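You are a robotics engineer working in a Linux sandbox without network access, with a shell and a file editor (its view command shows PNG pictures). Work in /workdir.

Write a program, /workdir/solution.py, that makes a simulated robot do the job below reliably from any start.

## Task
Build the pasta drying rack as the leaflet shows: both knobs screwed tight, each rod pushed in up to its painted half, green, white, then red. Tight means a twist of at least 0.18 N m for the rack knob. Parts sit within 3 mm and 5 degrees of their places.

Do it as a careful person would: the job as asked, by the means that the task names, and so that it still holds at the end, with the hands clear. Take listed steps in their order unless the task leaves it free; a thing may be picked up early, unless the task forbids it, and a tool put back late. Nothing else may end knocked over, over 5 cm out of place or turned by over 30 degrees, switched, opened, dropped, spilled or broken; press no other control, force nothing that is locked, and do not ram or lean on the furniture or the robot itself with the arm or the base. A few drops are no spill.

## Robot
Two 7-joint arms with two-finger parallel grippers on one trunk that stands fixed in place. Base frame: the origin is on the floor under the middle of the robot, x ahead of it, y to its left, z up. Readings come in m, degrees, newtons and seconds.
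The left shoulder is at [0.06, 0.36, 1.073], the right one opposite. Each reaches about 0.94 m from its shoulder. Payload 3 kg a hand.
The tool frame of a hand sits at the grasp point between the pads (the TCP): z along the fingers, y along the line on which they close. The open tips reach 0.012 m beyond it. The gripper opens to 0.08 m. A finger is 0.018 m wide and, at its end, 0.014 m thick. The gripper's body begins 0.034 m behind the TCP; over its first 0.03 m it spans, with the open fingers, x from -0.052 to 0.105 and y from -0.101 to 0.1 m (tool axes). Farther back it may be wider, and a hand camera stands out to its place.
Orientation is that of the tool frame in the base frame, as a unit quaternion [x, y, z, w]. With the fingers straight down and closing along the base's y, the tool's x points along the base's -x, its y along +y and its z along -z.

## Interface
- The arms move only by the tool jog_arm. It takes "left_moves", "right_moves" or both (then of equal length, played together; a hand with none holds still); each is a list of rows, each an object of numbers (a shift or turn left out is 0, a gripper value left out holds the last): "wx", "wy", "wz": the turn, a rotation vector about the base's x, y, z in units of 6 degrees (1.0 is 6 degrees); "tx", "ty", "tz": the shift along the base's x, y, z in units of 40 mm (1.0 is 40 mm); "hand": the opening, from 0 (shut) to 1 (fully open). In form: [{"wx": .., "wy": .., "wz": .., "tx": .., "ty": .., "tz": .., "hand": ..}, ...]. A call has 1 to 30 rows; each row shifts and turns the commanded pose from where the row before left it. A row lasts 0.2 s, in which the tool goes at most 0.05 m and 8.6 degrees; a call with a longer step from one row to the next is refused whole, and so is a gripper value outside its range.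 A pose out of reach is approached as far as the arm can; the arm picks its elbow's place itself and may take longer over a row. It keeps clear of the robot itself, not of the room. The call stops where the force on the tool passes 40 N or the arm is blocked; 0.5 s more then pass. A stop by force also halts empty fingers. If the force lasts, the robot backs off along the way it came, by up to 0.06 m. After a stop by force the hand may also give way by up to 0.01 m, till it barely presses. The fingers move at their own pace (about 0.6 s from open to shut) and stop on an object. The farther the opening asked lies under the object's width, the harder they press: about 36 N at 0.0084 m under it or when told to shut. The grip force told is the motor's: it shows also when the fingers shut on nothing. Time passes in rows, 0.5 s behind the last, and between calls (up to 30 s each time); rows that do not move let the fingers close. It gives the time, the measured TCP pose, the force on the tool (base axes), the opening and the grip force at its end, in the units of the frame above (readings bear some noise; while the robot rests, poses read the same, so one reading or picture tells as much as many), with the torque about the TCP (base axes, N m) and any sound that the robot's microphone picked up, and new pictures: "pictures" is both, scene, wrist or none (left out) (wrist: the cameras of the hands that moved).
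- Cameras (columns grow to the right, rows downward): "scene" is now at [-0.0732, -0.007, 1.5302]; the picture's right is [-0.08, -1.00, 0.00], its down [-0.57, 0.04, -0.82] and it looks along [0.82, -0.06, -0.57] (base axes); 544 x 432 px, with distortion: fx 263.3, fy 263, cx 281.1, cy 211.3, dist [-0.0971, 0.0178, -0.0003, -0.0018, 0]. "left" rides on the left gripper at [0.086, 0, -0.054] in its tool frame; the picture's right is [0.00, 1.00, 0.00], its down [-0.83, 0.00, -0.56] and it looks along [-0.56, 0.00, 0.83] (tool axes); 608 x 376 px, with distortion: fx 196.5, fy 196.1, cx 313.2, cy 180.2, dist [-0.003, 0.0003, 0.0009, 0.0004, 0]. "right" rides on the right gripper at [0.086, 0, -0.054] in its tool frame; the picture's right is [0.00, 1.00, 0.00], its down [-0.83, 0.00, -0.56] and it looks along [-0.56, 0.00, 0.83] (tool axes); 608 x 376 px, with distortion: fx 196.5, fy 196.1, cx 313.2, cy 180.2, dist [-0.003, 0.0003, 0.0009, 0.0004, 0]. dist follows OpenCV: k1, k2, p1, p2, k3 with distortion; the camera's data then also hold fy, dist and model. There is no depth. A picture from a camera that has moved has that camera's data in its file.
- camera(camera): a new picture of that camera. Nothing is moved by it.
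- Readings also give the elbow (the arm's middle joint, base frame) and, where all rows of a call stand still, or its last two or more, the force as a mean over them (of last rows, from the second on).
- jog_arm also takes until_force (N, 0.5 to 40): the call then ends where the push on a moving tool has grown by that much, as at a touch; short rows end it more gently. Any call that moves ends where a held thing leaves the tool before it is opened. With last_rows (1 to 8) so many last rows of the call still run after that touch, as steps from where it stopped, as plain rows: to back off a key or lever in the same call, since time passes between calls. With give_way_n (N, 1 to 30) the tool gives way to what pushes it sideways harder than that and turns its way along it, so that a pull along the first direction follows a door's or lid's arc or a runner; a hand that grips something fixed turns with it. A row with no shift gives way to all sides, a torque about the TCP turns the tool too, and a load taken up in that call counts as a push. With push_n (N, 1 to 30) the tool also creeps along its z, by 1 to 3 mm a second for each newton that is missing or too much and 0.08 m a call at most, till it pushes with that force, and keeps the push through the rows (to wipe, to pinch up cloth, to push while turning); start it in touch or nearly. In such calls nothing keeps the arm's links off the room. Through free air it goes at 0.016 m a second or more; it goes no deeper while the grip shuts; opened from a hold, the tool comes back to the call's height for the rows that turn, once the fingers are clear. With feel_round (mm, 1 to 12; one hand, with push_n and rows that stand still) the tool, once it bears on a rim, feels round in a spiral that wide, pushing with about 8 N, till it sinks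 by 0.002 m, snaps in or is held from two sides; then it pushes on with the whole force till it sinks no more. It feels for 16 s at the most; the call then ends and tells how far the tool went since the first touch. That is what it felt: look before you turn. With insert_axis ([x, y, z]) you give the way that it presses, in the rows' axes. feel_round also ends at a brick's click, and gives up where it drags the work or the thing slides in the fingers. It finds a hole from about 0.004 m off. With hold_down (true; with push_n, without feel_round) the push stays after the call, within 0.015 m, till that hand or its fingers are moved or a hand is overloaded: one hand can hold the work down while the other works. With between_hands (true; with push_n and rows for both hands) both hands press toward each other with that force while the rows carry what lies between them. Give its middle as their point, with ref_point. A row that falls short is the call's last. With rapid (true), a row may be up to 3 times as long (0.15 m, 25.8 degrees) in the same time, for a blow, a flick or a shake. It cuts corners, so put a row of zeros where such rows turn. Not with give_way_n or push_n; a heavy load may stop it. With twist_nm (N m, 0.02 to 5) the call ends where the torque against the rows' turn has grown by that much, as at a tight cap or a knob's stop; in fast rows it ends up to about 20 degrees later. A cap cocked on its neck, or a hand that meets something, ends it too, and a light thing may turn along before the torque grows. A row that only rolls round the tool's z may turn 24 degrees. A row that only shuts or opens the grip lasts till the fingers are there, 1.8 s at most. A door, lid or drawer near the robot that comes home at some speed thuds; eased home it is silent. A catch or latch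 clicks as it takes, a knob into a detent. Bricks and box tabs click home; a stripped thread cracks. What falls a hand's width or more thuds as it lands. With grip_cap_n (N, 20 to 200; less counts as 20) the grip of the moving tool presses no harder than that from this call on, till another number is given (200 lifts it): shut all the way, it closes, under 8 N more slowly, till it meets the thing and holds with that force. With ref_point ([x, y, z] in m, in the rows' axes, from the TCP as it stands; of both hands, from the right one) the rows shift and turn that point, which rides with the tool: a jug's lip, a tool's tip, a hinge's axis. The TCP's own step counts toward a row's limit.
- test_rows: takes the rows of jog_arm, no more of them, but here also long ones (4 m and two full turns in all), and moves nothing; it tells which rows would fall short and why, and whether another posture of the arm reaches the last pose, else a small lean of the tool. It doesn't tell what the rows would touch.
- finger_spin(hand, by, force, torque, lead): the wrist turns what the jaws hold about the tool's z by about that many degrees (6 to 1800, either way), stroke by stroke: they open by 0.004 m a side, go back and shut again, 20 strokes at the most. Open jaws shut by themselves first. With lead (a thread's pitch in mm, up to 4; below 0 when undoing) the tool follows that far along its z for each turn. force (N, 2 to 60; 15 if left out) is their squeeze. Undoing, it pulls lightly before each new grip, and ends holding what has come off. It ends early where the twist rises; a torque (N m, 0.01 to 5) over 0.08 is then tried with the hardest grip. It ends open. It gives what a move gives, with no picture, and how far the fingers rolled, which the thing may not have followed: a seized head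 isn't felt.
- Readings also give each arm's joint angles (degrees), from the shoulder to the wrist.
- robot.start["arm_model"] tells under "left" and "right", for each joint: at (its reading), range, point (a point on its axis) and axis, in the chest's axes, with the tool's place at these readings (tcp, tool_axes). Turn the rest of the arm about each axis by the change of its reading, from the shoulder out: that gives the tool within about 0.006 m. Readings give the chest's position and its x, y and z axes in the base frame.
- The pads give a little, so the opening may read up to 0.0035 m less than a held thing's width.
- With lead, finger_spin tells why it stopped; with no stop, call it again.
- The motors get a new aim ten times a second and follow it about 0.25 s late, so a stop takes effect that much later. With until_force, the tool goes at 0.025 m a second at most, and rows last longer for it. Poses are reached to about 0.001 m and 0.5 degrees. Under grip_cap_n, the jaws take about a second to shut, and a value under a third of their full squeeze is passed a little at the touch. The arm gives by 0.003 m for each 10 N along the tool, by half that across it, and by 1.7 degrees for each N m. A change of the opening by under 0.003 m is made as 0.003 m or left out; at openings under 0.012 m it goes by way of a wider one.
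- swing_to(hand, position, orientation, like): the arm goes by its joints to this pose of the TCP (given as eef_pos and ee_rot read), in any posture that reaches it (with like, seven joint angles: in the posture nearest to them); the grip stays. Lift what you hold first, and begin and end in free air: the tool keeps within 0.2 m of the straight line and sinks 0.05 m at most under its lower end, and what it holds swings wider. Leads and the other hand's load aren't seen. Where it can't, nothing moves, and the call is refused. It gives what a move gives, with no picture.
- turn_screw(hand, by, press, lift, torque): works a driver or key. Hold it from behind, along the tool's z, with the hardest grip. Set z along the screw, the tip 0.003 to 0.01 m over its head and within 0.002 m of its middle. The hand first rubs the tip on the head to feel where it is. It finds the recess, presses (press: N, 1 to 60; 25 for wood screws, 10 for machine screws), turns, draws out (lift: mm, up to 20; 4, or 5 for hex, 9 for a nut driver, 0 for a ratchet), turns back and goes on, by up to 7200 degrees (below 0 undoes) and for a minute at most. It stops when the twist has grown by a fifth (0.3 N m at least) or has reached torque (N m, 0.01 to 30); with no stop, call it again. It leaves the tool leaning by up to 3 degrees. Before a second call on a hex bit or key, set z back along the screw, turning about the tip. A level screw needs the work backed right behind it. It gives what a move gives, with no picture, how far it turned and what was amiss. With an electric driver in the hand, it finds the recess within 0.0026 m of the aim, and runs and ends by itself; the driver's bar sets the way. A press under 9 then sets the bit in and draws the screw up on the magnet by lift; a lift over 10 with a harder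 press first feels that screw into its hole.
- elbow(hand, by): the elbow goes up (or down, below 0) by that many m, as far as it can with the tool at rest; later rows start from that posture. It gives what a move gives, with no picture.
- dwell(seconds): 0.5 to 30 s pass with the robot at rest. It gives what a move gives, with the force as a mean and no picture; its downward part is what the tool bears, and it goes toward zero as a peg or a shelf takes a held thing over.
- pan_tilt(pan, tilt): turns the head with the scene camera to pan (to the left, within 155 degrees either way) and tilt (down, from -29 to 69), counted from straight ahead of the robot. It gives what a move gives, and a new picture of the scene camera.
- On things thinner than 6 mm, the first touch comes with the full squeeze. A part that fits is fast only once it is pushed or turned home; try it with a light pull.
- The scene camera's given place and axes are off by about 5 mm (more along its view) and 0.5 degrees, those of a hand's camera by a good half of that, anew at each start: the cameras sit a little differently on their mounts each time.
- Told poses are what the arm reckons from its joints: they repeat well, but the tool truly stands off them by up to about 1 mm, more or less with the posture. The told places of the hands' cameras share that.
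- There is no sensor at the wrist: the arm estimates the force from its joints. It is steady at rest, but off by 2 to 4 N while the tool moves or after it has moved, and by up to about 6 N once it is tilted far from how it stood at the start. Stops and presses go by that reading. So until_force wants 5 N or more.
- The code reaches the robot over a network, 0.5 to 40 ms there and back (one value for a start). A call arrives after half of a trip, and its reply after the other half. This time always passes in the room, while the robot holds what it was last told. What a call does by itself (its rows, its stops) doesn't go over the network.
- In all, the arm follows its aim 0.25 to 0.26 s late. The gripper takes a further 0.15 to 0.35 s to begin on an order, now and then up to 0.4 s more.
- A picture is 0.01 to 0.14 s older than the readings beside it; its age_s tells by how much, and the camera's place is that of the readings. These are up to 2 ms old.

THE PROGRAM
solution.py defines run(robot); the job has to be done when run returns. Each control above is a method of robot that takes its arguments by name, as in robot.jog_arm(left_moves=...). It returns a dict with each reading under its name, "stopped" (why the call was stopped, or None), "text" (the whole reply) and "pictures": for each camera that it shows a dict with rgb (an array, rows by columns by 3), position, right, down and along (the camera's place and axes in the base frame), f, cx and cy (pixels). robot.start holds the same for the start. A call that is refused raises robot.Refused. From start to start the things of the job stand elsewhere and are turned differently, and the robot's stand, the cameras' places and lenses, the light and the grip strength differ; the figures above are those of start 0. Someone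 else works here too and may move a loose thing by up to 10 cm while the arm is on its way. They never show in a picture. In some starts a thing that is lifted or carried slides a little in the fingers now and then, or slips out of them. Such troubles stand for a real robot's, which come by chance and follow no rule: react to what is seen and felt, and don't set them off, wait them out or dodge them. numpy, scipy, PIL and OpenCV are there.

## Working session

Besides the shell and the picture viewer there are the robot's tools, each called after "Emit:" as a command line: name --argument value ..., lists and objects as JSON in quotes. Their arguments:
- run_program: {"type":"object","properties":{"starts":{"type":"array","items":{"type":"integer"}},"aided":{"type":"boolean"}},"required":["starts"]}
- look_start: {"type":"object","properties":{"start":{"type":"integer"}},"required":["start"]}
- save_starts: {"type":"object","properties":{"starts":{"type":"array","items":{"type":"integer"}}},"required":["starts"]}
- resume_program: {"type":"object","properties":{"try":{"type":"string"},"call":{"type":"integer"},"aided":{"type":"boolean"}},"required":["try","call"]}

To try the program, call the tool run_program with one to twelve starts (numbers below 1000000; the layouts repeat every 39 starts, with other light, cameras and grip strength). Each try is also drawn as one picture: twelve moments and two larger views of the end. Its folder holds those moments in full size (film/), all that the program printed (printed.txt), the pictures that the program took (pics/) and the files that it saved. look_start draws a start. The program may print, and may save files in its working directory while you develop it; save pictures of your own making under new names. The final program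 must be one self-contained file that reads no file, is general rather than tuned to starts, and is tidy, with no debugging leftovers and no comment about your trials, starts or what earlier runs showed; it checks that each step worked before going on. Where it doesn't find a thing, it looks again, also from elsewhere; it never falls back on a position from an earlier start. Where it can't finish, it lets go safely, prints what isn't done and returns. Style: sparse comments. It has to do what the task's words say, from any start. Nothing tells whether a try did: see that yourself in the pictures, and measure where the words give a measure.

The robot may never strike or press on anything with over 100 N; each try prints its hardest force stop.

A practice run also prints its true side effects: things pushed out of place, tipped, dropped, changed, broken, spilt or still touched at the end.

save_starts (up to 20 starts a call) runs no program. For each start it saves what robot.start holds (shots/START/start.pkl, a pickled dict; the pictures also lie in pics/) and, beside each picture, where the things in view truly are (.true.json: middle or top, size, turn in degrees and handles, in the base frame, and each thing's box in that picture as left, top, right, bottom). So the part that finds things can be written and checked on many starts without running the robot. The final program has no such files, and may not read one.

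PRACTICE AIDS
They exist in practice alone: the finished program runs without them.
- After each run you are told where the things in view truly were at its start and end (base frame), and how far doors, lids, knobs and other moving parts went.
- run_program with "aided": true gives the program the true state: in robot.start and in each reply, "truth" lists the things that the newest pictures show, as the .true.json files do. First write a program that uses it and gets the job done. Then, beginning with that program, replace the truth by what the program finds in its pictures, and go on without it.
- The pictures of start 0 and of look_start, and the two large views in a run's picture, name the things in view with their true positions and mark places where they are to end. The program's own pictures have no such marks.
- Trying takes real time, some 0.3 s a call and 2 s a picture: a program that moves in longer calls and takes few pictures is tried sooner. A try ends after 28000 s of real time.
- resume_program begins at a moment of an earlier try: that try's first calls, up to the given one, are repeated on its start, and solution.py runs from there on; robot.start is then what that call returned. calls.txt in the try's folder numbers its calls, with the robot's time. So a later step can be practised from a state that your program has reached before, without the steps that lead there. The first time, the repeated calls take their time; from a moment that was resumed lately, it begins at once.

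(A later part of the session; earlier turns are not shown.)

Emit:
run_program --starts '[0,1,2,3,7,4,5,9,6,8,10,16]' --aided true

```text
start 0: the program ran to its end; ended at 385 s after 232 calls; force stops 0; side effects: none; picture: runs/024_start0/film.png
truly, at the start (base frame, m): rack post middle [0.739, 0.298, 0.89], turned -90.0 degrees; rack post middle [0.811, 0.298, 0.89], turned -90.0 degrees; rack rail middle [0.682, 0.033, 0.797], turned -90.0 degrees; green drying rod middle [0.715, -0.21, 0.79], turned -91.0 degrees; green drying rod middle [0.712, -0.352, 0.79], turned -91.0 degrees; white drying rod middle [0.715, -0.174, 0.79], turned -91.0 degrees; white drying rod middle [0.714, -0.282, 0.79], turned -91.0 degrees; white drying rod middle [0.712, -0.39, 0.79], turned -91.0 degrees; red drying rod middle [0.714, -0.246, 0.79], turned -91.0 degrees; red drying rod middle [0.713, -0.318, 0.79], turned -91.0 degrees; rack knob middle [0.66, 0.378, 0.807], turned -90.0 degrees; rack knob middle [0.66, 0.298, 0.807], turned -90.0 degrees; rail board middle [0.682, 0.033, 0.771], turned -90.0 degrees; pasta rack base middle [0.82, 0.033, 0.779], turned -90.0 degrees; post board middle [0.735, 0.353, 0.783], turned -90.0 degrees; rod board middle [0.714, -0.281, 0.774], turned -91.0 degrees
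truly, at the end (base frame, m): rack post middle [0.795, 0.099, 0.794], turned 52.0 degrees; rack post middle [0.811, 0.298, 0.89], turned -90.0 degrees; rack rail middle [0.682, 0.033, 0.797], turned -90.0 degrees; green drying rod middle [0.715, -0.21, 0.79], turned -91.0 degrees; green drying rod middle [0.712, -0.352, 0.79], turned -91.0 degrees; white drying rod middle [0.715, -0.174, 0.79], turned -91.0 degrees; white drying rod middle [0.714, -0.282, 0.79], turned -91.0 degrees; white drying rod middle [0.712, -0.39, 0.79], turned -91.0 degrees; red drying rod middle [0.714, -0.246, 0.79], turned -91.0 degrees; red drying rod middle [0.713, -0.318, 0.79], turned -91.0 degrees; rack knob middle [0.66, 0.378, 0.807], turned -90.0 degrees; rack knob middle [0.66, 0.298, 0.807], turned -90.0 degrees; rod board middle [0.714, -0.281, 0.774], turned -91.0 degrees; post board middle [0.735, 0.353, 0.783], turned -90.0 degrees
Trouble: let go on purpose
Trouble: a part lies where it cannot be taken
Trouble: a part is lost
Trouble: a part is lost
Trouble: a part is lost
Trouble: a part is lost
post GAVE UP right post

start 1: the program ran to its end; ended at 268 s after 181 calls; force stops 0; side effects: none; picture: runs/024_start1/film.png
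truly, at the start (base frame, m): rack post middle [0.739, 0.298, 0.89], turned -90.0 degrees; rack post middle [0.811, 0.298, 0.89], turned -90.0 degrees; rack rail middle [0.682, 0.033, 0.797], turned -90.0 degrees; green drying rod middle [0.727, -0.205, 0.79], turned -89.0 degrees; green drying rod middle [0.729, -0.346, 0.79], turned -89.0 degrees; white drying rod middle [0.727, -0.169, 0.79], turned -89.0 degrees; white drying rod middle [0.728, -0.277, 0.79], turned -89.0 degrees; white drying rod middle [0.73, -0.385, 0.79], turned -89.0 degrees; red drying rod middle [0.728, -0.241, 0.79], turned -89.0 degrees; red drying rod middle [0.729, -0.313, 0.79], turned -89.0 degrees; rack knob middle [0.66, 0.378, 0.807], turned -90.0 degrees; rack knob middle [0.66, 0.298, 0.807], turned -90.0 degrees; post board middle [0.735, 0.353, 0.783], turned -90.0 degrees; rail board middle [0.682, 0.033, 0.771], turned -90.0 degrees; pasta rack base middle [0.82, 0.033, 0.779], turned -90.0 degrees; rod board middle [0.728, -0.276, 0.774], turned -89.0 degrees
truly, at the end (base frame, m): rack post middle [0.82, -0.107, 0.881], turned -89.0 degrees; rack post middle [0.82, 0.172, 0.881], turned -90.0 degrees; rack rail middle [0.682, 0.033, 0.797], turned -90.0 degrees; green drying rod middle [0.727, -0.205, 0.79], turned -89.0 degrees; green drying rod middle [0.729, -0.346, 0.79], turned -89.0 degrees; white drying rod middle [0.727, -0.169, 0.79], turned -89.0 degrees; white drying rod middle [0.728, -0.277, 0.79], turned -89.0 degrees; white drying rod middle [0.73, -0.385, 0.79], turned -89.0 degrees; red drying rod middle [0.728, -0.241, 0.79], turned -89.0 degrees; red drying rod middle [0.729, -0.313, 0.79], turned -89.0 degrees; rack knob middle [0.66, 0.378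, 0.807], turned -90.0 degrees; rack knob middle [0.66, 0.298, 0.807], turned -90.0 degrees; rail board middle [0.682, 0.033, 0.771], turned -90.0 degrees; post board middle [0.735, 0.353, 0.783], turned -90.0 degrees; pasta rack base middle [0.82, 0.033, 0.779], turned -90.0 degrees
Trouble: let go on purpose
post DONE left post

start 2: the program ran to its end; ended at 172 s after 104 calls; force stops 0; side effects: none; picture: runs/024_start2/film.png
truly, at the start (base frame, m): rack post middle [0.739, 0.498, 0.89], turned -90.0 degrees; rack post middle [0.811, 0.498, 0.89], turned -90.0 degrees; rack rail middle [0.682, 0.233, 0.797], turned -90.0 degrees; green drying rod middle [0.735, -0.016, 0.79], turned -90.0 degrees; green drying rod middle [0.735, -0.158, 0.79], turned -90.0 degrees; white drying rod middle [0.735, 0.02, 0.79], turned -90.0 degrees; white drying rod middle [0.735, -0.088, 0.79], turned -90.0 degrees; white drying rod middle [0.735, -0.196, 0.79], turned -90.0 degrees; red drying rod middle [0.735, -0.052, 0.79], turned -90.0 degrees; red drying rod middle [0.735, -0.124, 0.79], turned -90.0 degrees; rack knob middle [0.66, 0.578, 0.807], turned -90.0 degrees; rack knob middle [0.66, 0.498, 0.807], turned -90.0 degrees; rod board middle [0.735, -0.087, 0.774], turned -90.0 degrees; rail board middle [0.682, 0.233, 0.771], turned -90.0 degrees
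truly, at the end (base frame, m): rack post middle [0.82, 0.093, 0.881], turned -89.0 degrees; rack post middle [0.811, 0.498, 0.89], turned -90.0 degrees; rack rail middle [0.682, 0.233, 0.797], turned -90.0 degrees; green drying rod middle [0.735, -0.016, 0.79], turned -90.0 degrees; green drying rod middle [0.735, -0.158, 0.79], turned -90.0 degrees; white drying rod middle [0.735, 0.02, 0.79], turned -90.0 degrees; white drying rod middle [0.735, -0.088, 0.79], turned -90.0 degrees; white drying rod middle [0.735, -0.196, 0.79], turned -90.0 degrees; red drying rod middle [0.735, -0.052, 0.79], turned -90.0 degrees; red drying rod middle [0.735, -0.124, 0.79], turned -90.0 degrees; rack knob middle [0.66, 0.578, 0.807], turned -90.0 degrees; rack knob middle [0.66, 0.498, 0.807], turned -90.0 degrees; rail board middle [0.682, 0.233, 0.771], turned -90.0 degrees; post board middle [0.735, 0.553, 0.783], turned -90.0 degrees; pasta rack base middle [0.82, 0.233, 0.779], turned -90.0 degrees
Trouble: let go on purpose
Trouble: the grip missed
post DONE right post

start 3: the program ran to its end; ended at 290 s after 358 calls; force stops 0; side effects: none; picture: runs/024_start3/film.png
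truly, at the start (base frame, m): rack post middle [0.739, 0.398, 0.89], turned -90.0 degrees; rack post middle [0.811, 0.398, 0.89], turned -90.0 degrees; rack rail middle [0.682, 0.133, 0.797], turned -90.0 degrees; green drying rod middle [0.731, -0.107, 0.79], turned -90.0 degrees; green drying rod middle [0.731, -0.249, 0.79], turned -90.0 degrees; white drying rod middle [0.731, -0.071, 0.79], turned -90.0 degrees; white drying rod middle [0.731, -0.179, 0.79], turned -90.0 degrees; white drying rod middle [0.731, -0.287, 0.79], turned -90.0 degrees; red drying rod middle [0.731, -0.143, 0.79], turned -90.0 degrees; red drying rod middle [0.731, -0.215, 0.79], turned -90.0 degrees; rack knob middle [0.66, 0.478, 0.807], turned -90.0 degrees; rack knob middle [0.66, 0.398, 0.807], turned -90.0 degrees; rod board middle [0.731, -0.178, 0.774], turned -90.0 degrees; rail board middle [0.682, 0.133, 0.771], turned -90.0 degrees; post board middle [0.735, 0.453, 0.783], turned -90.0 degrees
truly, at the end (base frame, m): rack post middle [0.82, -0.007, 0.881], turned -90.0 degrees; rack post middle [0.82, 0.273, 0.881], turned -90.0 degrees; rack rail middle [0.682, 0.133, 0.797], turned -90.0 degrees; green drying rod middle [0.731, -0.107, 0.79], turned -90.0 degrees; green drying rod middle [0.731, -0.249, 0.79], turned -90.0 degrees; white drying rod middle [0.731, -0.071, 0.79], turned -90.0 degrees; white drying rod middle [0.731, -0.179, 0.79], turned -90.0 degrees; white drying rod middle [0.731, -0.287, 0.79], turned -90.0 degrees; red drying rod middle [0.731, -0.143, 0.79], turned -90.0 degrees; red drying rod middle [0.731, -0.215, 0.79], turned -90.0 degrees; rack knob middle [0.66, 0.478, 0.807], turned -90.0 degrees; rack knob middle [0.66, 0.398,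 0.807], turned -90.0 degrees; rail board middle [0.682, 0.133, 0.771], turned -90.0 degrees; post board middle [0.735, 0.453, 0.783], turned -90.0 degrees; pasta rack base middle [0.82, 0.133, 0.779], turned -90.0 degrees
Trouble: let go on purpose
post DONE left post

start 7: the program ran to its end; ended at 406 s after 241 calls; force stops 0; side effects: none; picture: runs/024_start7/film.png
truly, at the start (base frame, m): rack post middle [0.789, 0.298, 0.89], turned -90.0 degrees; rack post middle [0.861, 0.298, 0.89], turned -90.0 degrees; rack rail middle [0.732, 0.033, 0.797], turned -90.0 degrees; green drying rod middle [0.808, -0.21, 0.79], turned -89.0 degrees; green drying rod middle [0.809, -0.352, 0.79], turned -89.0 degrees; white drying rod middle [0.807, -0.174, 0.79], turned -89.0 degrees; white drying rod middle [0.808, -0.282, 0.79], turned -89.0 degrees; white drying rod middle [0.81, -0.39, 0.79], turned -89.0 degrees; red drying rod middle [0.808, -0.246, 0.79], turned -89.0 degrees; red drying rod middle [0.809, -0.318, 0.79], turned -89.0 degrees; rack knob middle [0.71, 0.378, 0.807], turned -90.0 degrees; rack knob middle [0.71, 0.298, 0.807], turned -90.0 degrees; post board middle [0.785, 0.353, 0.783], turned -90.0 degrees; rod board middle [0.808, -0.281, 0.774], turned -89.0 degrees; rail board middle [0.732, 0.033, 0.771], turned -90.0 degrees
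truly, at the end (base frame, m): rack post middle [0.781, 0.174, 0.801], turned -2.0 degrees; rack post middle [0.861, 0.298, 0.89], turned -90.0 degrees; rack rail middle [0.725, 0.032, 0.797], turned -89.0 degrees; green drying rod middle [0.808, -0.21, 0.79], turned -89.0 degrees; green drying rod middle [0.809, -0.352, 0.79], turned -89.0 degrees; white drying rod middle [0.807, -0.174, 0.79], turned -89.0 degrees; white drying rod middle [0.808, -0.282, 0.79], turned -89.0 degrees; white drying rod middle [0.81, -0.39, 0.79], turned -89.0 degrees; red drying rod middle [0.808, -0.246, 0.79], turned -89.0 degrees; red drying rod middle [0.809, -0.318, 0.79], turned -89.0 degrees; rack knob middle [0.71, 0.378, 0.807], turned -90.0 degrees; rack knob middle [0.71, 0.298, 0.807], turned -90.0 degrees; rod board middle [0.808, -0.281, 0.774], turned -89.0 degrees
Trouble: let go on purpose
Trouble: a part is lost
Trouble: a part is lost
Trouble: a part is lost
Trouble: a part lies where it cannot be taken
Trouble: a part is lost
post GAVE UP right post

start 4: the program ran to its end; ended at 210 s after 145 calls; force stops 0; side effects: none; picture: runs/024_start4/film.png
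truly, at the start (base frame, m): rack post middle [0.739, 0.398, 0.89], turned -90.0 degrees; rack post middle [0.811, 0.398, 0.89], turned -90.0 degrees; rack rail middle [0.682, 0.133, 0.797], turned -90.0 degrees; green drying rod middle [0.735, -0.116, 0.79], turned -90.0 degrees; green drying rod middle [0.735, -0.258, 0.79], turned -90.0 degrees; white drying rod middle [0.735, -0.08, 0.79], turned -90.0 degrees; white drying rod middle [0.735, -0.188, 0.79], turned -90.0 degrees; white drying rod middle [0.735, -0.296, 0.79], turned -90.0 degrees; red drying rod middle [0.735, -0.152, 0.79], turned -90.0 degrees; red drying rod middle [0.735, -0.224, 0.79], turned -90.0 degrees; rack knob middle [0.66, 0.478, 0.807], turned -90.0 degrees; rack knob middle [0.66, 0.398, 0.807], turned -90.0 degrees; rail board middle [0.682, 0.133, 0.771], turned -90.0 degrees; pasta rack base middle [0.82, 0.133, 0.779], turned -90.0 degrees; rod board middle [0.735, -0.187, 0.774], turned -90.0 degrees; post board middle [0.735, 0.453, 0.783], turned -90.0 degrees
truly, at the end (base frame, m): rack post middle [0.82, -0.007, 0.881], turned -90.0 degrees; rack post middle [0.82, 0.273, 0.881], turned -90.0 degrees; rack rail middle [0.732, 0.134, 0.78], turned -90.0 degrees; green drying rod middle [0.735, -0.116, 0.79], turned -90.0 degrees; green drying rod middle [0.735, -0.258, 0.79], turned -90.0 degrees; white drying rod middle [0.735, -0.08, 0.79], turned -90.0 degrees; white drying rod middle [0.735, -0.188, 0.79], turned -90.0 degrees; white drying rod middle [0.735, -0.296, 0.79], turned -90.0 degrees; red drying rod middle [0.735, -0.152, 0.79], turned -90.0 degrees; red drying rod middle [0.735, -0.224, 0.79], turned -90.0 degrees; rack knob middle [0.66, 0.478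, 0.807], turned -90.0 degrees; rack knob middle [0.66, 0.398, 0.807], turned -90.0 degrees; rail board middle [0.681, 0.133, 0.771], turned -90.0 degrees; pasta rack base middle [0.82, 0.133, 0.779], turned -90.0 degrees; rod board middle [0.735, -0.187, 0.774], turned -90.0 degrees
Trouble: let go on purpose
Trouble: a part lies where it cannot be taken
Trouble: a part lies where it cannot be taken
Trouble: a part lies where it cannot be taken
Trouble: a part lies where it cannot be taken
Trouble: a part lies where it cannot be taken
rail GAVE UP rail

start 5: the program ran to its end; ended at 215 s after 145 calls; force stops 0; side effects: none; picture: runs/024_start5/film.png
truly, at the start (base frame, m): rack post middle [0.739, 0.298, 0.89], turned -90.0 degrees; rack post middle [0.811, 0.298, 0.89], turned -90.0 degrees; rack rail middle [0.682, 0.033, 0.797], turned -90.0 degrees; green drying rod middle [0.706, -0.207, 0.79], turned -91.0 degrees; green drying rod middle [0.702, -0.349, 0.79], turned -91.0 degrees; white drying rod middle [0.707, -0.171, 0.79], turned -91.0 degrees; white drying rod middle [0.704, -0.279, 0.79], turned -91.0 degrees; white drying rod middle [0.701, -0.387, 0.79], turned -91.0 degrees; red drying rod middle [0.705, -0.243, 0.79], turned -91.0 degrees; red drying rod middle [0.703, -0.315, 0.79], turned -91.0 degrees; rack knob middle [0.66, 0.378, 0.807], turned -90.0 degrees; rack knob middle [0.66, 0.298, 0.807], turned -90.0 degrees; rod board middle [0.704, -0.278, 0.774], turned -91.0 degrees; rail board middle [0.682, 0.033, 0.771], turned -90.0 degrees; post board middle [0.735, 0.353, 0.783], turned -90.0 degrees; pasta rack base middle [0.82, 0.033, 0.779], turned -90.0 degrees
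truly, at the end (base frame, m): rack post middle [0.82, -0.107, 0.881], turned -89.0 degrees; rack post middle [0.821, 0.173, 0.881], turned -90.0 degrees; rack rail middle [0.732, 0.046, 0.78], turned -90.0 degrees; green drying rod middle [0.706, -0.207, 0.79], turned -91.0 degrees; green drying rod middle [0.702, -0.349, 0.79], turned -91.0 degrees; white drying rod middle [0.707, -0.171, 0.79], turned -91.0 degrees; white drying rod middle [0.704, -0.279, 0.79], turned -91.0 degrees; white drying rod middle [0.701, -0.387, 0.79], turned -91.0 degrees; red drying rod middle [0.705, -0.243, 0.79], turned -91.0 degrees; red drying rod middle [0.703, -0.315, 0.79], turned -91.0 degrees; rack knob middle [0.66, 0.378, 0.807], turned -90.0 degrees; rack knob middle [0.66, 0.298, 0.807], turned -90.0 degrees; rail board middle [0.68, 0.033, 0.771], turned -89.0 degrees; pasta rack base middle [0.821, 0.033, 0.779], turned -90.0 degrees; rod board middle [0.704, -0.278, 0.774], turned -91.0 degrees
Trouble: let go on purpose
Trouble: a part lies where it cannot be taken
Trouble: a part lies where it cannot be taken
Trouble: a part lies where it cannot be taken
Trouble: a part lies where it cannot be taken
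Trouble: a part lies where it cannot be taken
rail GAVE UP rail

start 9: the program ran to its end; ended at 347 s after 201 calls; force stops 0; side effects: none; picture: runs/024_start9/film.png
truly, at the start (base frame, m): rack post middle [0.78, 0.345, 0.89], turned -89.0 degrees; rack post middle [0.852, 0.346, 0.89], turned -89.0 degrees; rack rail middle [0.732, 0.083, 0.797], turned -90.0 degrees; green drying rod middle [0.769, -0.158, 0.79], turned -88.0 degrees; green drying rod middle [0.773, -0.3, 0.79], turned -88.0 degrees; white drying rod middle [0.768, -0.122, 0.79], turned -88.0 degrees; white drying rod middle [0.771, -0.23, 0.79], turned -88.0 degrees; white drying rod middle [0.774, -0.338, 0.79], turned -88.0 degrees; red drying rod middle [0.77, -0.194, 0.79], turned -88.0 degrees; red drying rod middle [0.772, -0.266, 0.79], turned -88.0 degrees; rack knob middle [0.699, 0.423, 0.807], turned -89.0 degrees; rack knob middle [0.701, 0.343, 0.807], turned -89.0 degrees; rail board middle [0.732, 0.083, 0.771], turned -90.0 degrees; rod board middle [0.771, -0.229, 0.774], turned -88.0 degrees; post board middle [0.774, 0.399, 0.783], turned -89.0 degrees; pasta rack base middle [0.87, 0.083, 0.779], turned -90.0 degrees
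truly, at the end (base frame, m): rack post middle [0.841, -0.057, 0.881], turned -89.0 degrees; rack post middle [0.838, 0.223, 0.881], turned -90.0 degrees; rack rail middle [0.839, 0.083, 0.973], turned -90.0 degrees; green drying rod middle [0.769, -0.158, 0.79], turned -88.0 degrees; green drying rod middle [0.773, -0.3, 0.79], turned -88.0 degrees; white drying rod middle [0.768, -0.122, 0.79], turned -88.0 degrees; white drying rod middle [0.771, -0.23, 0.79], turned -88.0 degrees; white drying rod middle [0.774, -0.338, 0.79], turned -88.0 degrees; red drying rod middle [0.77, -0.194, 0.79], turned -88.0 degrees; red drying rod middle [0.772, -0.266, 0.79], turned -88.0 degrees; rack knob middle [0.699, 0.423, 0.807], turned -89.0 degrees; rack knob middle [0.701, 0.343, 0.807], turned -89.0 degrees; rail board middle [0.732, 0.083, 0.771], turned -90.0 degrees; pasta rack base middle [0.84, 0.083, 0.779], turned -89.0 degrees; post board middle [0.774, 0.399, 0.783], turned -89.0 degrees
Trouble: let go on purpose
Trouble: a part lies where it cannot be taken
Trouble: a part lies where it cannot be taken
rail DONE rail

start 6: the program ran to its end; ended at 350 s after 205 calls; force stops 0; side effects: rack knob0 is still touched; picture: runs/024_start6/film.png
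truly, at the start (base frame, m): rack post middle [0.739, 0.348, 0.89], turned -90.0 degrees; rack post middle [0.811, 0.348, 0.89], turned -90.0 degrees; rack rail middle [0.682, 0.083, 0.797], turned -90.0 degrees; green drying rod middle [0.727, -0.164, 0.79], turned -90.0 degrees; green drying rod middle [0.726, -0.306, 0.79], turned -91.0 degrees; white drying rod middle [0.728, -0.128, 0.79], turned -90.0 degrees; white drying rod middle [0.727, -0.236, 0.79], turned -90.0 degrees; white drying rod middle [0.726, -0.344, 0.79], turned -90.0 degrees; red drying rod middle [0.727, -0.2, 0.79], turned -90.0 degrees; red drying rod middle [0.727, -0.272, 0.79], turned -90.0 degrees; rack knob middle [0.66, 0.428, 0.807], turned -90.0 degrees; rack knob middle [0.66, 0.348, 0.807], turned -90.0 degrees; rail board middle [0.682, 0.083, 0.771], turned -90.0 degrees; pasta rack base middle [0.82, 0.083, 0.779], turned -90.0 degrees; post board middle [0.735, 0.403, 0.783], turned -90.0 degrees; pasta rack leaflet middle [1.045, 0.083, 0.893], turned -90.0 degrees
truly, at the end (base frame, m): rack post middle [0.82, -0.057, 0.881], turned -90.0 degrees; rack post middle [0.82, 0.223, 0.881], turned -90.0 degrees; rack rail middle [0.82, 0.083, 0.973], turned -90.0 degrees; green drying rod middle [0.727, -0.164, 0.79], turned -90.0 degrees; green drying rod middle [0.726, -0.306, 0.79], turned -91.0 degrees; white drying rod middle [0.728, -0.128, 0.79], turned -90.0 degrees; white drying rod middle [0.727, -0.236, 0.79], turned -90.0 degrees; white drying rod middle [0.726, -0.344, 0.79], turned -90.0 degrees; red drying rod middle [0.727, -0.2, 0.79], turned -90.0 degrees; red drying rod middle [0.727, -0.272, 0.79], turned -90.0 degrees; rack knob middle [0.662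, 0.429, 0.85], turned 45.0 degrees; rack knob middle [0.66, 0.348, 0.807], turned -90.0 degrees; post board middle [0.735, 0.403, 0.783], turned -90.0 degrees; rail board middle [0.682, 0.083, 0.771], turned -90.0 degrees; pasta rack base middle [0.82, 0.083, 0.779], turned -90.0 degrees
Trouble: let go on purpose
Trouble: a part slipped out of the fingers
Trouble: the grip missed
knob recovered

start 8: the program ran to its end; ended at 419 s after 243 calls; force stops 2, the hardest at 46 N; side effects: rack board a is still touched; picture: runs/024_start8/film.png
truly, at the start (base frame, m): rack post middle [0.739, 0.298, 0.89], turned -90.0 degrees; rack post middle [0.811, 0.298, 0.89], turned -90.0 degrees; rack rail middle [0.682, 0.033, 0.797], turned -90.0 degrees; green drying rod middle [0.735, -0.216, 0.79], turned -90.0 degrees; green drying rod middle [0.735, -0.358, 0.79], turned -90.0 degrees; white drying rod middle [0.735, -0.18, 0.79], turned -90.0 degrees; white drying rod middle [0.735, -0.288, 0.79], turned -90.0 degrees; white drying rod middle [0.735, -0.396, 0.79], turned -90.0 degrees; red drying rod middle [0.735, -0.252, 0.79], turned -90.0 degrees; red drying rod middle [0.735, -0.324, 0.79], turned -90.0 degrees; rack knob middle [0.66, 0.378, 0.807], turned -90.0 degrees; rack knob middle [0.66, 0.298, 0.807], turned -90.0 degrees; rail board middle [0.682, 0.033, 0.771], turned -90.0 degrees; rod board middle [0.735, -0.287, 0.774], turned -90.0 degrees; post board middle [0.735, 0.353, 0.783], turned -90.0 degrees; pasta rack base middle [0.82, 0.033, 0.779], turned -90.0 degrees
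truly, at the end (base frame, m): rack post middle [0.822, -0.109, 0.882], turned -92.0 degrees; rack post middle [0.834, 0.17, 0.882], turned -92.0 degrees; rack rail middle [0.828, 0.031, 0.973], turned -93.0 degrees; green drying rod middle [0.735, -0.216, 0.79], turned -90.0 degrees; green drying rod middle [0.735, -0.358, 0.79], turned -90.0 degrees; white drying rod middle [0.735, -0.18, 0.79], turned -90.0 degrees; white drying rod middle [0.735, -0.288, 0.79], turned -90.0 degrees; white drying rod middle [0.735, -0.396, 0.79], turned -90.0 degrees; red drying rod middle [0.735, -0.252, 0.79], turned -90.0 degrees; red drying rod middle [0.735, -0.324, 0.79], turned -90.0 degrees; rack knob middle [0.773, 0.092, 0.795], turned -123.0 degrees; rack knob middle [0.675, 0.293, 0.79], turned -28.0 degrees; post board middle [0.622, 0.351, 0.783], turned 32.0 degrees; rail board middle [0.682, 0.033, 0.771], turned -90.0 degrees; pasta rack base middle [0.827, 0.031, 0.779], turned -92.0 degrees; pasta rack leaflet middle [1.045, 0.033, 0.893], turned -90.0 degrees
Trouble: let go on purpose
Trouble: the left arm was stopped
Trouble: a part is not where it was
Trouble: the rack or a board is not to be seen
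Trouble: a part lies where it cannot be taken
Trouble: the left arm was stopped
knob GAVE UP right knob

start 10: the program ran to its end; ended at 268 s after 182 calls; force stops 0; side effects: rack knob0 is still touched; picture: runs/024_start10/film.png
truly, at the start (base frame, m): rack post middle [0.739, 0.398, 0.89], turned -90.0 degrees; rack post middle [0.811, 0.398, 0.89], turned -90.0 degrees; rack rail middle [0.682, 0.133, 0.797], turned -90.0 degrees; green drying rod middle [0.735, -0.116, 0.79], turned -90.0 degrees; green drying rod middle [0.735, -0.258, 0.79], turned -90.0 degrees; white drying rod middle [0.735, -0.08, 0.79], turned -90.0 degrees; white drying rod middle [0.735, -0.188, 0.79], turned -90.0 degrees; white drying rod middle [0.735, -0.296, 0.79], turned -90.0 degrees; red drying rod middle [0.735, -0.152, 0.79], turned -90.0 degrees; red drying rod middle [0.735, -0.224, 0.79], turned -90.0 degrees; rack knob middle [0.66, 0.478, 0.807], turned -90.0 degrees; rack knob middle [0.66, 0.398, 0.807], turned -90.0 degrees; rail board middle [0.682, 0.133, 0.771], turned -90.0 degrees; rod board middle [0.735, -0.187, 0.774], turned -90.0 degrees
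truly, at the end (base frame, m): rack post middle [0.82, -0.007, 0.881], turned -90.0 degrees; rack post middle [0.82, 0.273, 0.881], turned -89.0 degrees; rack rail middle [0.819, 0.133, 0.973], turned -90.0 degrees; green drying rod middle [0.735, -0.116, 0.79], turned -90.0 degrees; green drying rod middle [0.735, -0.258, 0.79], turned -90.0 degrees; white drying rod middle [0.735, -0.08, 0.79], turned -90.0 degrees; white drying rod middle [0.735, -0.188, 0.79], turned -90.0 degrees; white drying rod middle [0.735, -0.296, 0.79], turned -90.0 degrees; red drying rod middle [0.735, -0.152, 0.79], turned -90.0 degrees; red drying rod middle [0.735, -0.224, 0.79], turned -90.0 degrees; rack knob middle [0.655, 0.479, 0.85], turned -131.0 degrees; rack knob middle [0.66, 0.398, 0.807], turned -90.0 degrees; post board middle [0.735, 0.453, 0.783], turned -90.0 degrees; rail board middle [0.682, 0.133, 0.771], turned -90.0 degrees; pasta rack base middle [0.82, 0.133, 0.779], turned -90.0 degrees
Trouble: let go on purpose
knob recovered

start 16: the program ran to its end; ended at 480 s after 281 calls; force stops 0; side effects: rack knob0 is still touched; picture: runs/024_start16/film.png
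truly, at the start (base frame, m): rack post middle [0.789, 0.448, 0.89], turned -90.0 degrees; rack post middle [0.861, 0.448, 0.89], turned -90.0 degrees; rack rail middle [0.732, 0.183, 0.797], turned -90.0 degrees; green drying rod middle [0.767, -0.06, 0.79], turned -92.0 degrees; green drying rod middle [0.762, -0.202, 0.79], turned -92.0 degrees; white drying rod middle [0.768, -0.024, 0.79], turned -92.0 degrees; white drying rod middle [0.764, -0.132, 0.79], turned -92.0 degrees; white drying rod middle [0.761, -0.24, 0.79], turned -92.0 degrees; red drying rod middle [0.765, -0.096, 0.79], turned -92.0 degrees; red drying rod middle [0.763, -0.168, 0.79], turned -92.0 degrees; rack knob middle [0.71, 0.528, 0.807], turned -90.0 degrees; rack knob middle [0.71, 0.448, 0.807], turned -90.0 degrees; rail board middle [0.732, 0.183, 0.771], turned -90.0 degrees
truly, at the end (base frame, m): rack post middle [0.852, 0.043, 0.881], turned -89.0 degrees; rack post middle [0.849, 0.323, 0.881], turned -89.0 degrees; rack rail middle [0.851, 0.182, 0.973], turned -89.0 degrees; green drying rod middle [0.767, -0.06, 0.79], turned -92.0 degrees; green drying rod middle [0.762, -0.202, 0.79], turned -92.0 degrees; white drying rod middle [0.768, -0.024, 0.79], turned -92.0 degrees; white drying rod middle [0.764, -0.132, 0.79], turned -92.0 degrees; white drying rod middle [0.761, -0.24, 0.79], turned -92.0 degrees; red drying rod middle [0.765, -0.096, 0.79], turned -92.0 degrees; red drying rod middle [0.763, -0.168, 0.79], turned -92.0 degrees; rack knob middle [0.708, 0.526, 0.81], turned -44.0 degrees; rack knob middle [0.71, 0.448, 0.807], turned -90.0 degrees; post board middle [0.785, 0.503, 0.783], turned -90.0 degrees; rail board middle [0.734, 0.18, 0.771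], turned -90.0 degrees; pasta rack base middle [0.851, 0.183, 0.779], turned -89.0 degrees
Trouble: let go on purpose
Trouble: a part lies where it cannot be taken
Trouble: the grip missed
Trouble: the grip missed
Trouble: the grip missed
Trouble: the grip missed
knob GAVE UP right knob
```

```bash
cd /workdir; n=$(grep -n "let go on purpose" runs/024_start8/log.txt | cut -d: -f1); tail -n +$n runs/024_start8/log.txt | grep -v "^      fit" | sed -E -e 's/stopped in row ([0-9]+) \((left|right) hand\): /STOP\1 /' -e 's/ Tz [^ ]+//' | cut -c1-190 | head -70
```

```text
FAILED let go on purpose
110 t151 l drop_build [769.4 156.4 908.9] e [0.0 -0.6 -0.3] [0.1 0.0 -0.2] F [-3 -0 7] o8.0 q [27 47 -28 96 113 78 -115] 
111 t152 l drop_build [756.4 192.9 918.1] e [-0.1 -0.9 -0.1] [0.2 -0.0 -0.1] F [-4 0 5] o8.0 q [25 44 -30 100 110 81 -116] 
112 t156 l drop_build [585.7 233.9 1132.2] e [0.4 -0.8 -0.8] [0.0 0.3 -0.1] F [0 0 1] o8.0 q [28 -3 -14 113 -1 70 -44] 
113 t159 l drop_build [480.3 499.5 1099.2] e [0.3 -0.5 -0.8] [-0.3 -0.1 0.1] F [2 -2 4] o8.0 q [10 -22 -26 135 -10 65 -10] 
114 t160 r drop_build [480.0 -499.8 1098.5] e [0.0 0.2 -1.5] [0.1 0.0 -0.1] F [1 0 0] o80.1 q [-18 -19 -0 135 0 64 -18] 
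115 t161 r drop_build [480.3 -499.9 1139.3] e [0.3 0.1 -0.7] [0.1 0.0 -0.1] F [1 1 1] o80.1 q [-18 -21 -0 130 -0 70 -18] 
116 t162 r drop_build [480.1 -499.7 1099.2] e [0.1 0.3 -0.8] [0.0 0.0 -0.1] F [0 1 0] o80.1 q [-18 -19 -0 135 -0 64 -18] 
117 t165 l seek/look_down [696.2 178.7 1080.9] e [-0.9 1.3 0.9] [0.1 0.1 -0.0] F [0 -1 5] o8.0 q [24 20 -10 90 4 70 -21] 
119 look left seek/look_down
120 t170 l seek/look_down [696.7 63.4 1080.0] e [-0.4 0.7 0.0] [-0.1 0.3 0.2] F [0 0 4] o8.0 q [38 29 -17 77 9 75 55] 
122 look left seek/look_down
123 t178 l seek/look_down [479.5 499.7 1099.6] e [-0.5 -0.3 -0.4] [-0.5 0.1 -0.2] F [-1 -1 4] o8.0 q [27 -26 -41 134 -18 67 -4] 
124 t180 r seek/look_down [737.3 -48.1 1079.4] e [0.2 0.3 -0.6] [-0.4 0.2 -0.2] F [0 -0 0] o80.1 q [14 42 18 58 -12 83 65] 
126 look right seek/look_down
127 t184 r seek/look_down [737.1 -162.4 1078.6] e [0.0 0.8 -1.4] [0.2 -0.3 0.2] F [0 1 2] o80.1 q [-5 32 30 77 -16 75 -11] 
129 look right seek/look_down
130 t192 r seek/look_down [480.0 -498.9 1099.4] e [0.0 1.1 -0.6] [0.1 -0.5 0.3] F [0 1 1] o80.1 q [-32 -20 12 135 5 64 -23] 
131 t193 l seek/look_down [575.7 436.9 1079.8] e [0.1 0.9 -0.2] [0.1 0.2 0.1] F [-0 -2 3] o8.0 q [41 -7 -48 123 -6 62 -39] 
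133 look left seek/look_down
134 t197 l seek/look_down [575.2 321.5 1079.6] e [-0.4 0.3 -0.4] [0.0 -0.1 0.3] F [-1 0 3] o8.0 q [39 -7 -34 124 -4 62 43] 
136 look left seek/look_down
137 t204 l seek/look_down [674.3 411.2 1079.8] e [-0.7 -0.1 -0.2] [-0.3 0.2 0.1] F [-0 -1 2] o8.0 q [31 15 -40 102 10 67 -46] 
139 look left seek/look_down
140 t207 l seek/look_down [674.1 297.8 1079.7] e [-0.9 1.2 -0.3] [-0.1 -0.1 0.3] F [-0 1 4] o8.0 q [46 16 -45 102 12 67 33] 
142 look left seek/look_down
PLAN 8s left err[79.2 -0.1 -7.4] hold [0 0 14] [0.00 0.00 -1.00] tool z [-0.04 0.07 -1.00] x [-0.27 0.96 0.08] to [658 378 794]
145 t225 l drop_build/retrieve [739.2 299.1 1069.3] e [-0.0 1.2 -0.7] [0.2 0.1 0.2] F [0 -1 2] o39.9 q [35 31 -38 82 15 76 -77] 
146 t235 l drop_build/retrieve [738.9 298.4 843.9] e [-0.3 0.5 -1.2] [0.2 0.1 0.3] F [2 0 5] o39.9 q [32 46 -31 92 23 52 -81] 
147 t236 l retrieve/pick [738.9 298.5 843.8] e [-0.3 0.6 -1.3] [0.2 0.1 0.3] F [2 0 5] o39.9 q [32 46 -31 92 23 52 -81] 
149 look left retrieve/pick
150 t239 l retrieve/pick [739.5 298.9 800.2] e [-0.3 0.2 -0.7] [0.3 0.1 0.1] F [1 -0 3] o39.9 q [31 50 -30 91 25 49 -82] 
151 t240 l retrieve/pick [739.5 298.8 800.1] e [-0.3 0.1 -0.8] [0.5 -0.3 -0.3] F [1 -1 3] o30.1 q [31 50 -30 91 25 48 -82] 
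152 t251 l drop_build/retrieve [739.6 298.0 1069.2] e [0.4 0.1 -0.8] [0.2 0.1 -0.3] F [-2 0 -3] o30.1 q [35 31 -38 81 14 76 -78] 
153 t253 l drop_build/retrieve [597.5 311.7 1132.0] e [-0.3 0.9 -1.0] [0.2 0.2 -0.2] F [1 0 -1] o30.1 q [47 -5 -41 114 -3 70 -43] 
155 t257 l retrieve/lay_down [658.5 378.9 1069.4] e [-0.3 0.8 -0.6] [0.2 0.0 -0.4] F [-0 -0 -2] o30.1 q [39 12 -43 107 9 65 22] 
156 t266 l retrieve/lay_down [658.4 379.0 853.5] e [-0.4 0.9 0.1] [-0.2 -0.0 0.1] F [2 -0 -0] o30.1 q [31 32 -34 116 27 41 10] 
158 look left retrieve/lay_down
FAILED the rack or a board is not to be seen
159 t269 l retrieve/lay_down [659.6 378.1 849.9] e [0.2 0.7 1.6] [-0.6 0.5 0.2] F [2 0 2] o30.1 q [30 32 -33 115 27 41 10] 
160 t272 l retrieve/lay_down [659.5 378.1 806.7] e [0.1 0.7 1.4] [-0.6 0.6 0.2] F [-0 -0 0] o30.1 q [28 37 -30 114 30 38 8] 
161 t274 l retrieve/lay_down [659.2 377.7 845.8] e [-0.4 0.4 0.5] [-0.2 0.0 0.4] F [0 -0 4] o38.1 q [30 33 -32 115 27 40 11] 
162 t276 l retrieve/lay_down [480.0 499.8 1099.0] e [0.0 -0.2 -1.0] [0.0 0.1 0.0] F [1 1 4] o38.1 q [34 -29 -47 134 -23 69 0] 
163 t278 l retrieve/lay_down [479.9 499.6 1099.3] e [-0.1 -0.4 -0.7] [0.2 -0.1 -0.1] F [-1 1 2] o38.1 q [-6 -20 -12 135 -5 64 -15] 
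164 t280 l seek/look_down [576.4 435.0 1080.6] e [-0.1 -0.2 0.6] [-0.0 0.4 -0.1] F [-1 0 3] o38.1 q [3 -5 -11 122 -1 63 -43] 
166 look left seek/look_down
167 t283 l seek/look_down [576.7 321.1 1080.5] e [0.2 0.6 0.5] [-0.0 0.1 0.0] F [1 2 2] o38.1 q [5 -5 -1 123 0 62 39] 
169 look left seek/look_down
PLAN 3s left err[3.9 2.4 -9.1] tilt52 hold [0 0 14] [1.00 0.00 -0.00] tool z [-0.03 -0.05 -1.00] x [-0.78 0.63 -0.01] to [652 561 776]
172 t295 l drop_build/retrieve [671.8 290.1 1070.3] e [0.3 0.1 0.3] [-0.1 0.5 0.1] F [-1 -1 3] o33.9 q [8 13 -2 101 4 68 -35] 
173 t306 l drop_build/retrieve [671.4 290.5 830.4] e [-0.1 0.5 0.5] [-0.2 0.4 0.1] F [2 0 2] o33.9 q [7 32 -1 111 6 39 -38] 
174 t306 l retrieve/pick [671.4 290.5 830.5] e [-0.1 0.5 0.6] [-0.2 0.4 0.1] F [3 0 2] o33.9 q [7 32 -1 111 6 39 -38] 
176 look left retrieve/pick
177 t309 l retrieve/pick [675.6 289.9 807.4] e [1.7 -1.0 22.4] [0.4 -0.7 0.4] F [0 -0 3] o26.9 q [7 35 -1 110 6 35 -37] stops so far: 1, the hardest at 46 N | STOP4 the force on the tool pas
FAILED the left arm was stopped
178 t310 l drop_build [675.6 289.6 807.4] e [0.0 -0.3 0.0] [0.3 -0.2 -0.1] F [-2 -0 6] o34.7 q [7 35 -1 110 5 35 -37] stops so far: 1, the hardest at 46 N
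179 t311 l drop_build [676.3 292.2 845.6] e [-0.0 0.5 -1.8] [0.1 -0.0 -0.0] F [0 -2 2] o35.0 q [7 30 -1 111 5 39 -37] stops so far: 1, the hardest at 46 N
180 t314 l drop_build [479.4 500.6 1098.5] e [-0.6 0.6 -1.5] [0.1 -0.2 0.1] F [-1 -1 4] o35.0 q [-7 -20 -11 135 -4 64 -15] stops so far: 1, the hardest at 46 N
181 t314 r drop_build [480.7 -499.2 1099.1] e [0.7 0.8 -0.9] [-0.1 -0.3 -0.2] F [0 0 0] o80.1 q [-32 -20 12 135 5 64 -22] stops so far: 1, the hardest at 46 N
182 t316 r drop_build [480.3 -499.3 1139.3] e [0.3 0.7 -0.7] [-0.1 -0.3 -0.2] F [0 1 1] o80.1 q [-31 -21 12 131 4 70 -22] stops so far: 1, the hardest at 46 N
183 t317 r drop_build [480.7 -499.1 1098.9] e [0.7 0.9 -1.1] [-0.1 -0.3 -0.2] F [0 1 -0] o80.1 q [-31 -20 12 135 4 64 -22] stops so far: 1, the hardest at 46 N
184 t318 l seek/look_down [459.4 404.0 1078.8] e [0.1 0.7 -1.2] [-0.0 -0.1 -0.2] F [-1 -1 2] o35.0 q [3 -26 -8 144 -4 62 -38] stops so far: 1, the hardest at 46 N
186 look left seek/look_down
187 t322 l seek/look_down [459.8 289.2 1078.8] e [0.5 0.6 -1.2] [-0.1 -0.0 0.2] F [1 0 3] o35.0 q [-4 -26 12 143 6 62 40] stops so far: 1, the hardest at 46 N
189 look left seek/look_down
PLAN 3s left err[11.4 -2.3 -1.9] tilt86 hold [0 0 14] [1.00 0.00 -0.00] tool z [-0.01 -0.02 -1.00] x [-0.97 0.23 0.00] to [652 561 776]
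192 t334 l drop_build/retrieve [687.7 291.6 1069.2] e [0.4 1.4 -0.8] [0.3 0.2 0.1] F [2 -0 3] o35.0 q [3 15 3 99 0 66 -7] stops so far: 1, the hardest at 46 N
193 t344 l drop_build/retrieve [688.0 291.3 830.9] e [0.7 1.1 -2.2] [0.3 0.1 0.1] F [0 -1 5] o35.0 q [3 34 3 108 -1 38 -7] stops so far: 1, the hardest at 46 N
194 t345 l retrieve/pick [687.8 291.3 830.8] e [0.5 1.1 -2.3] [0.3 0.1 0.1] F [0 -1 5] o35.0 q [3 34 3 108 -1 38 -7] stops so far: 1, the hardest at 46 N
196 look left retrieve/pick
```

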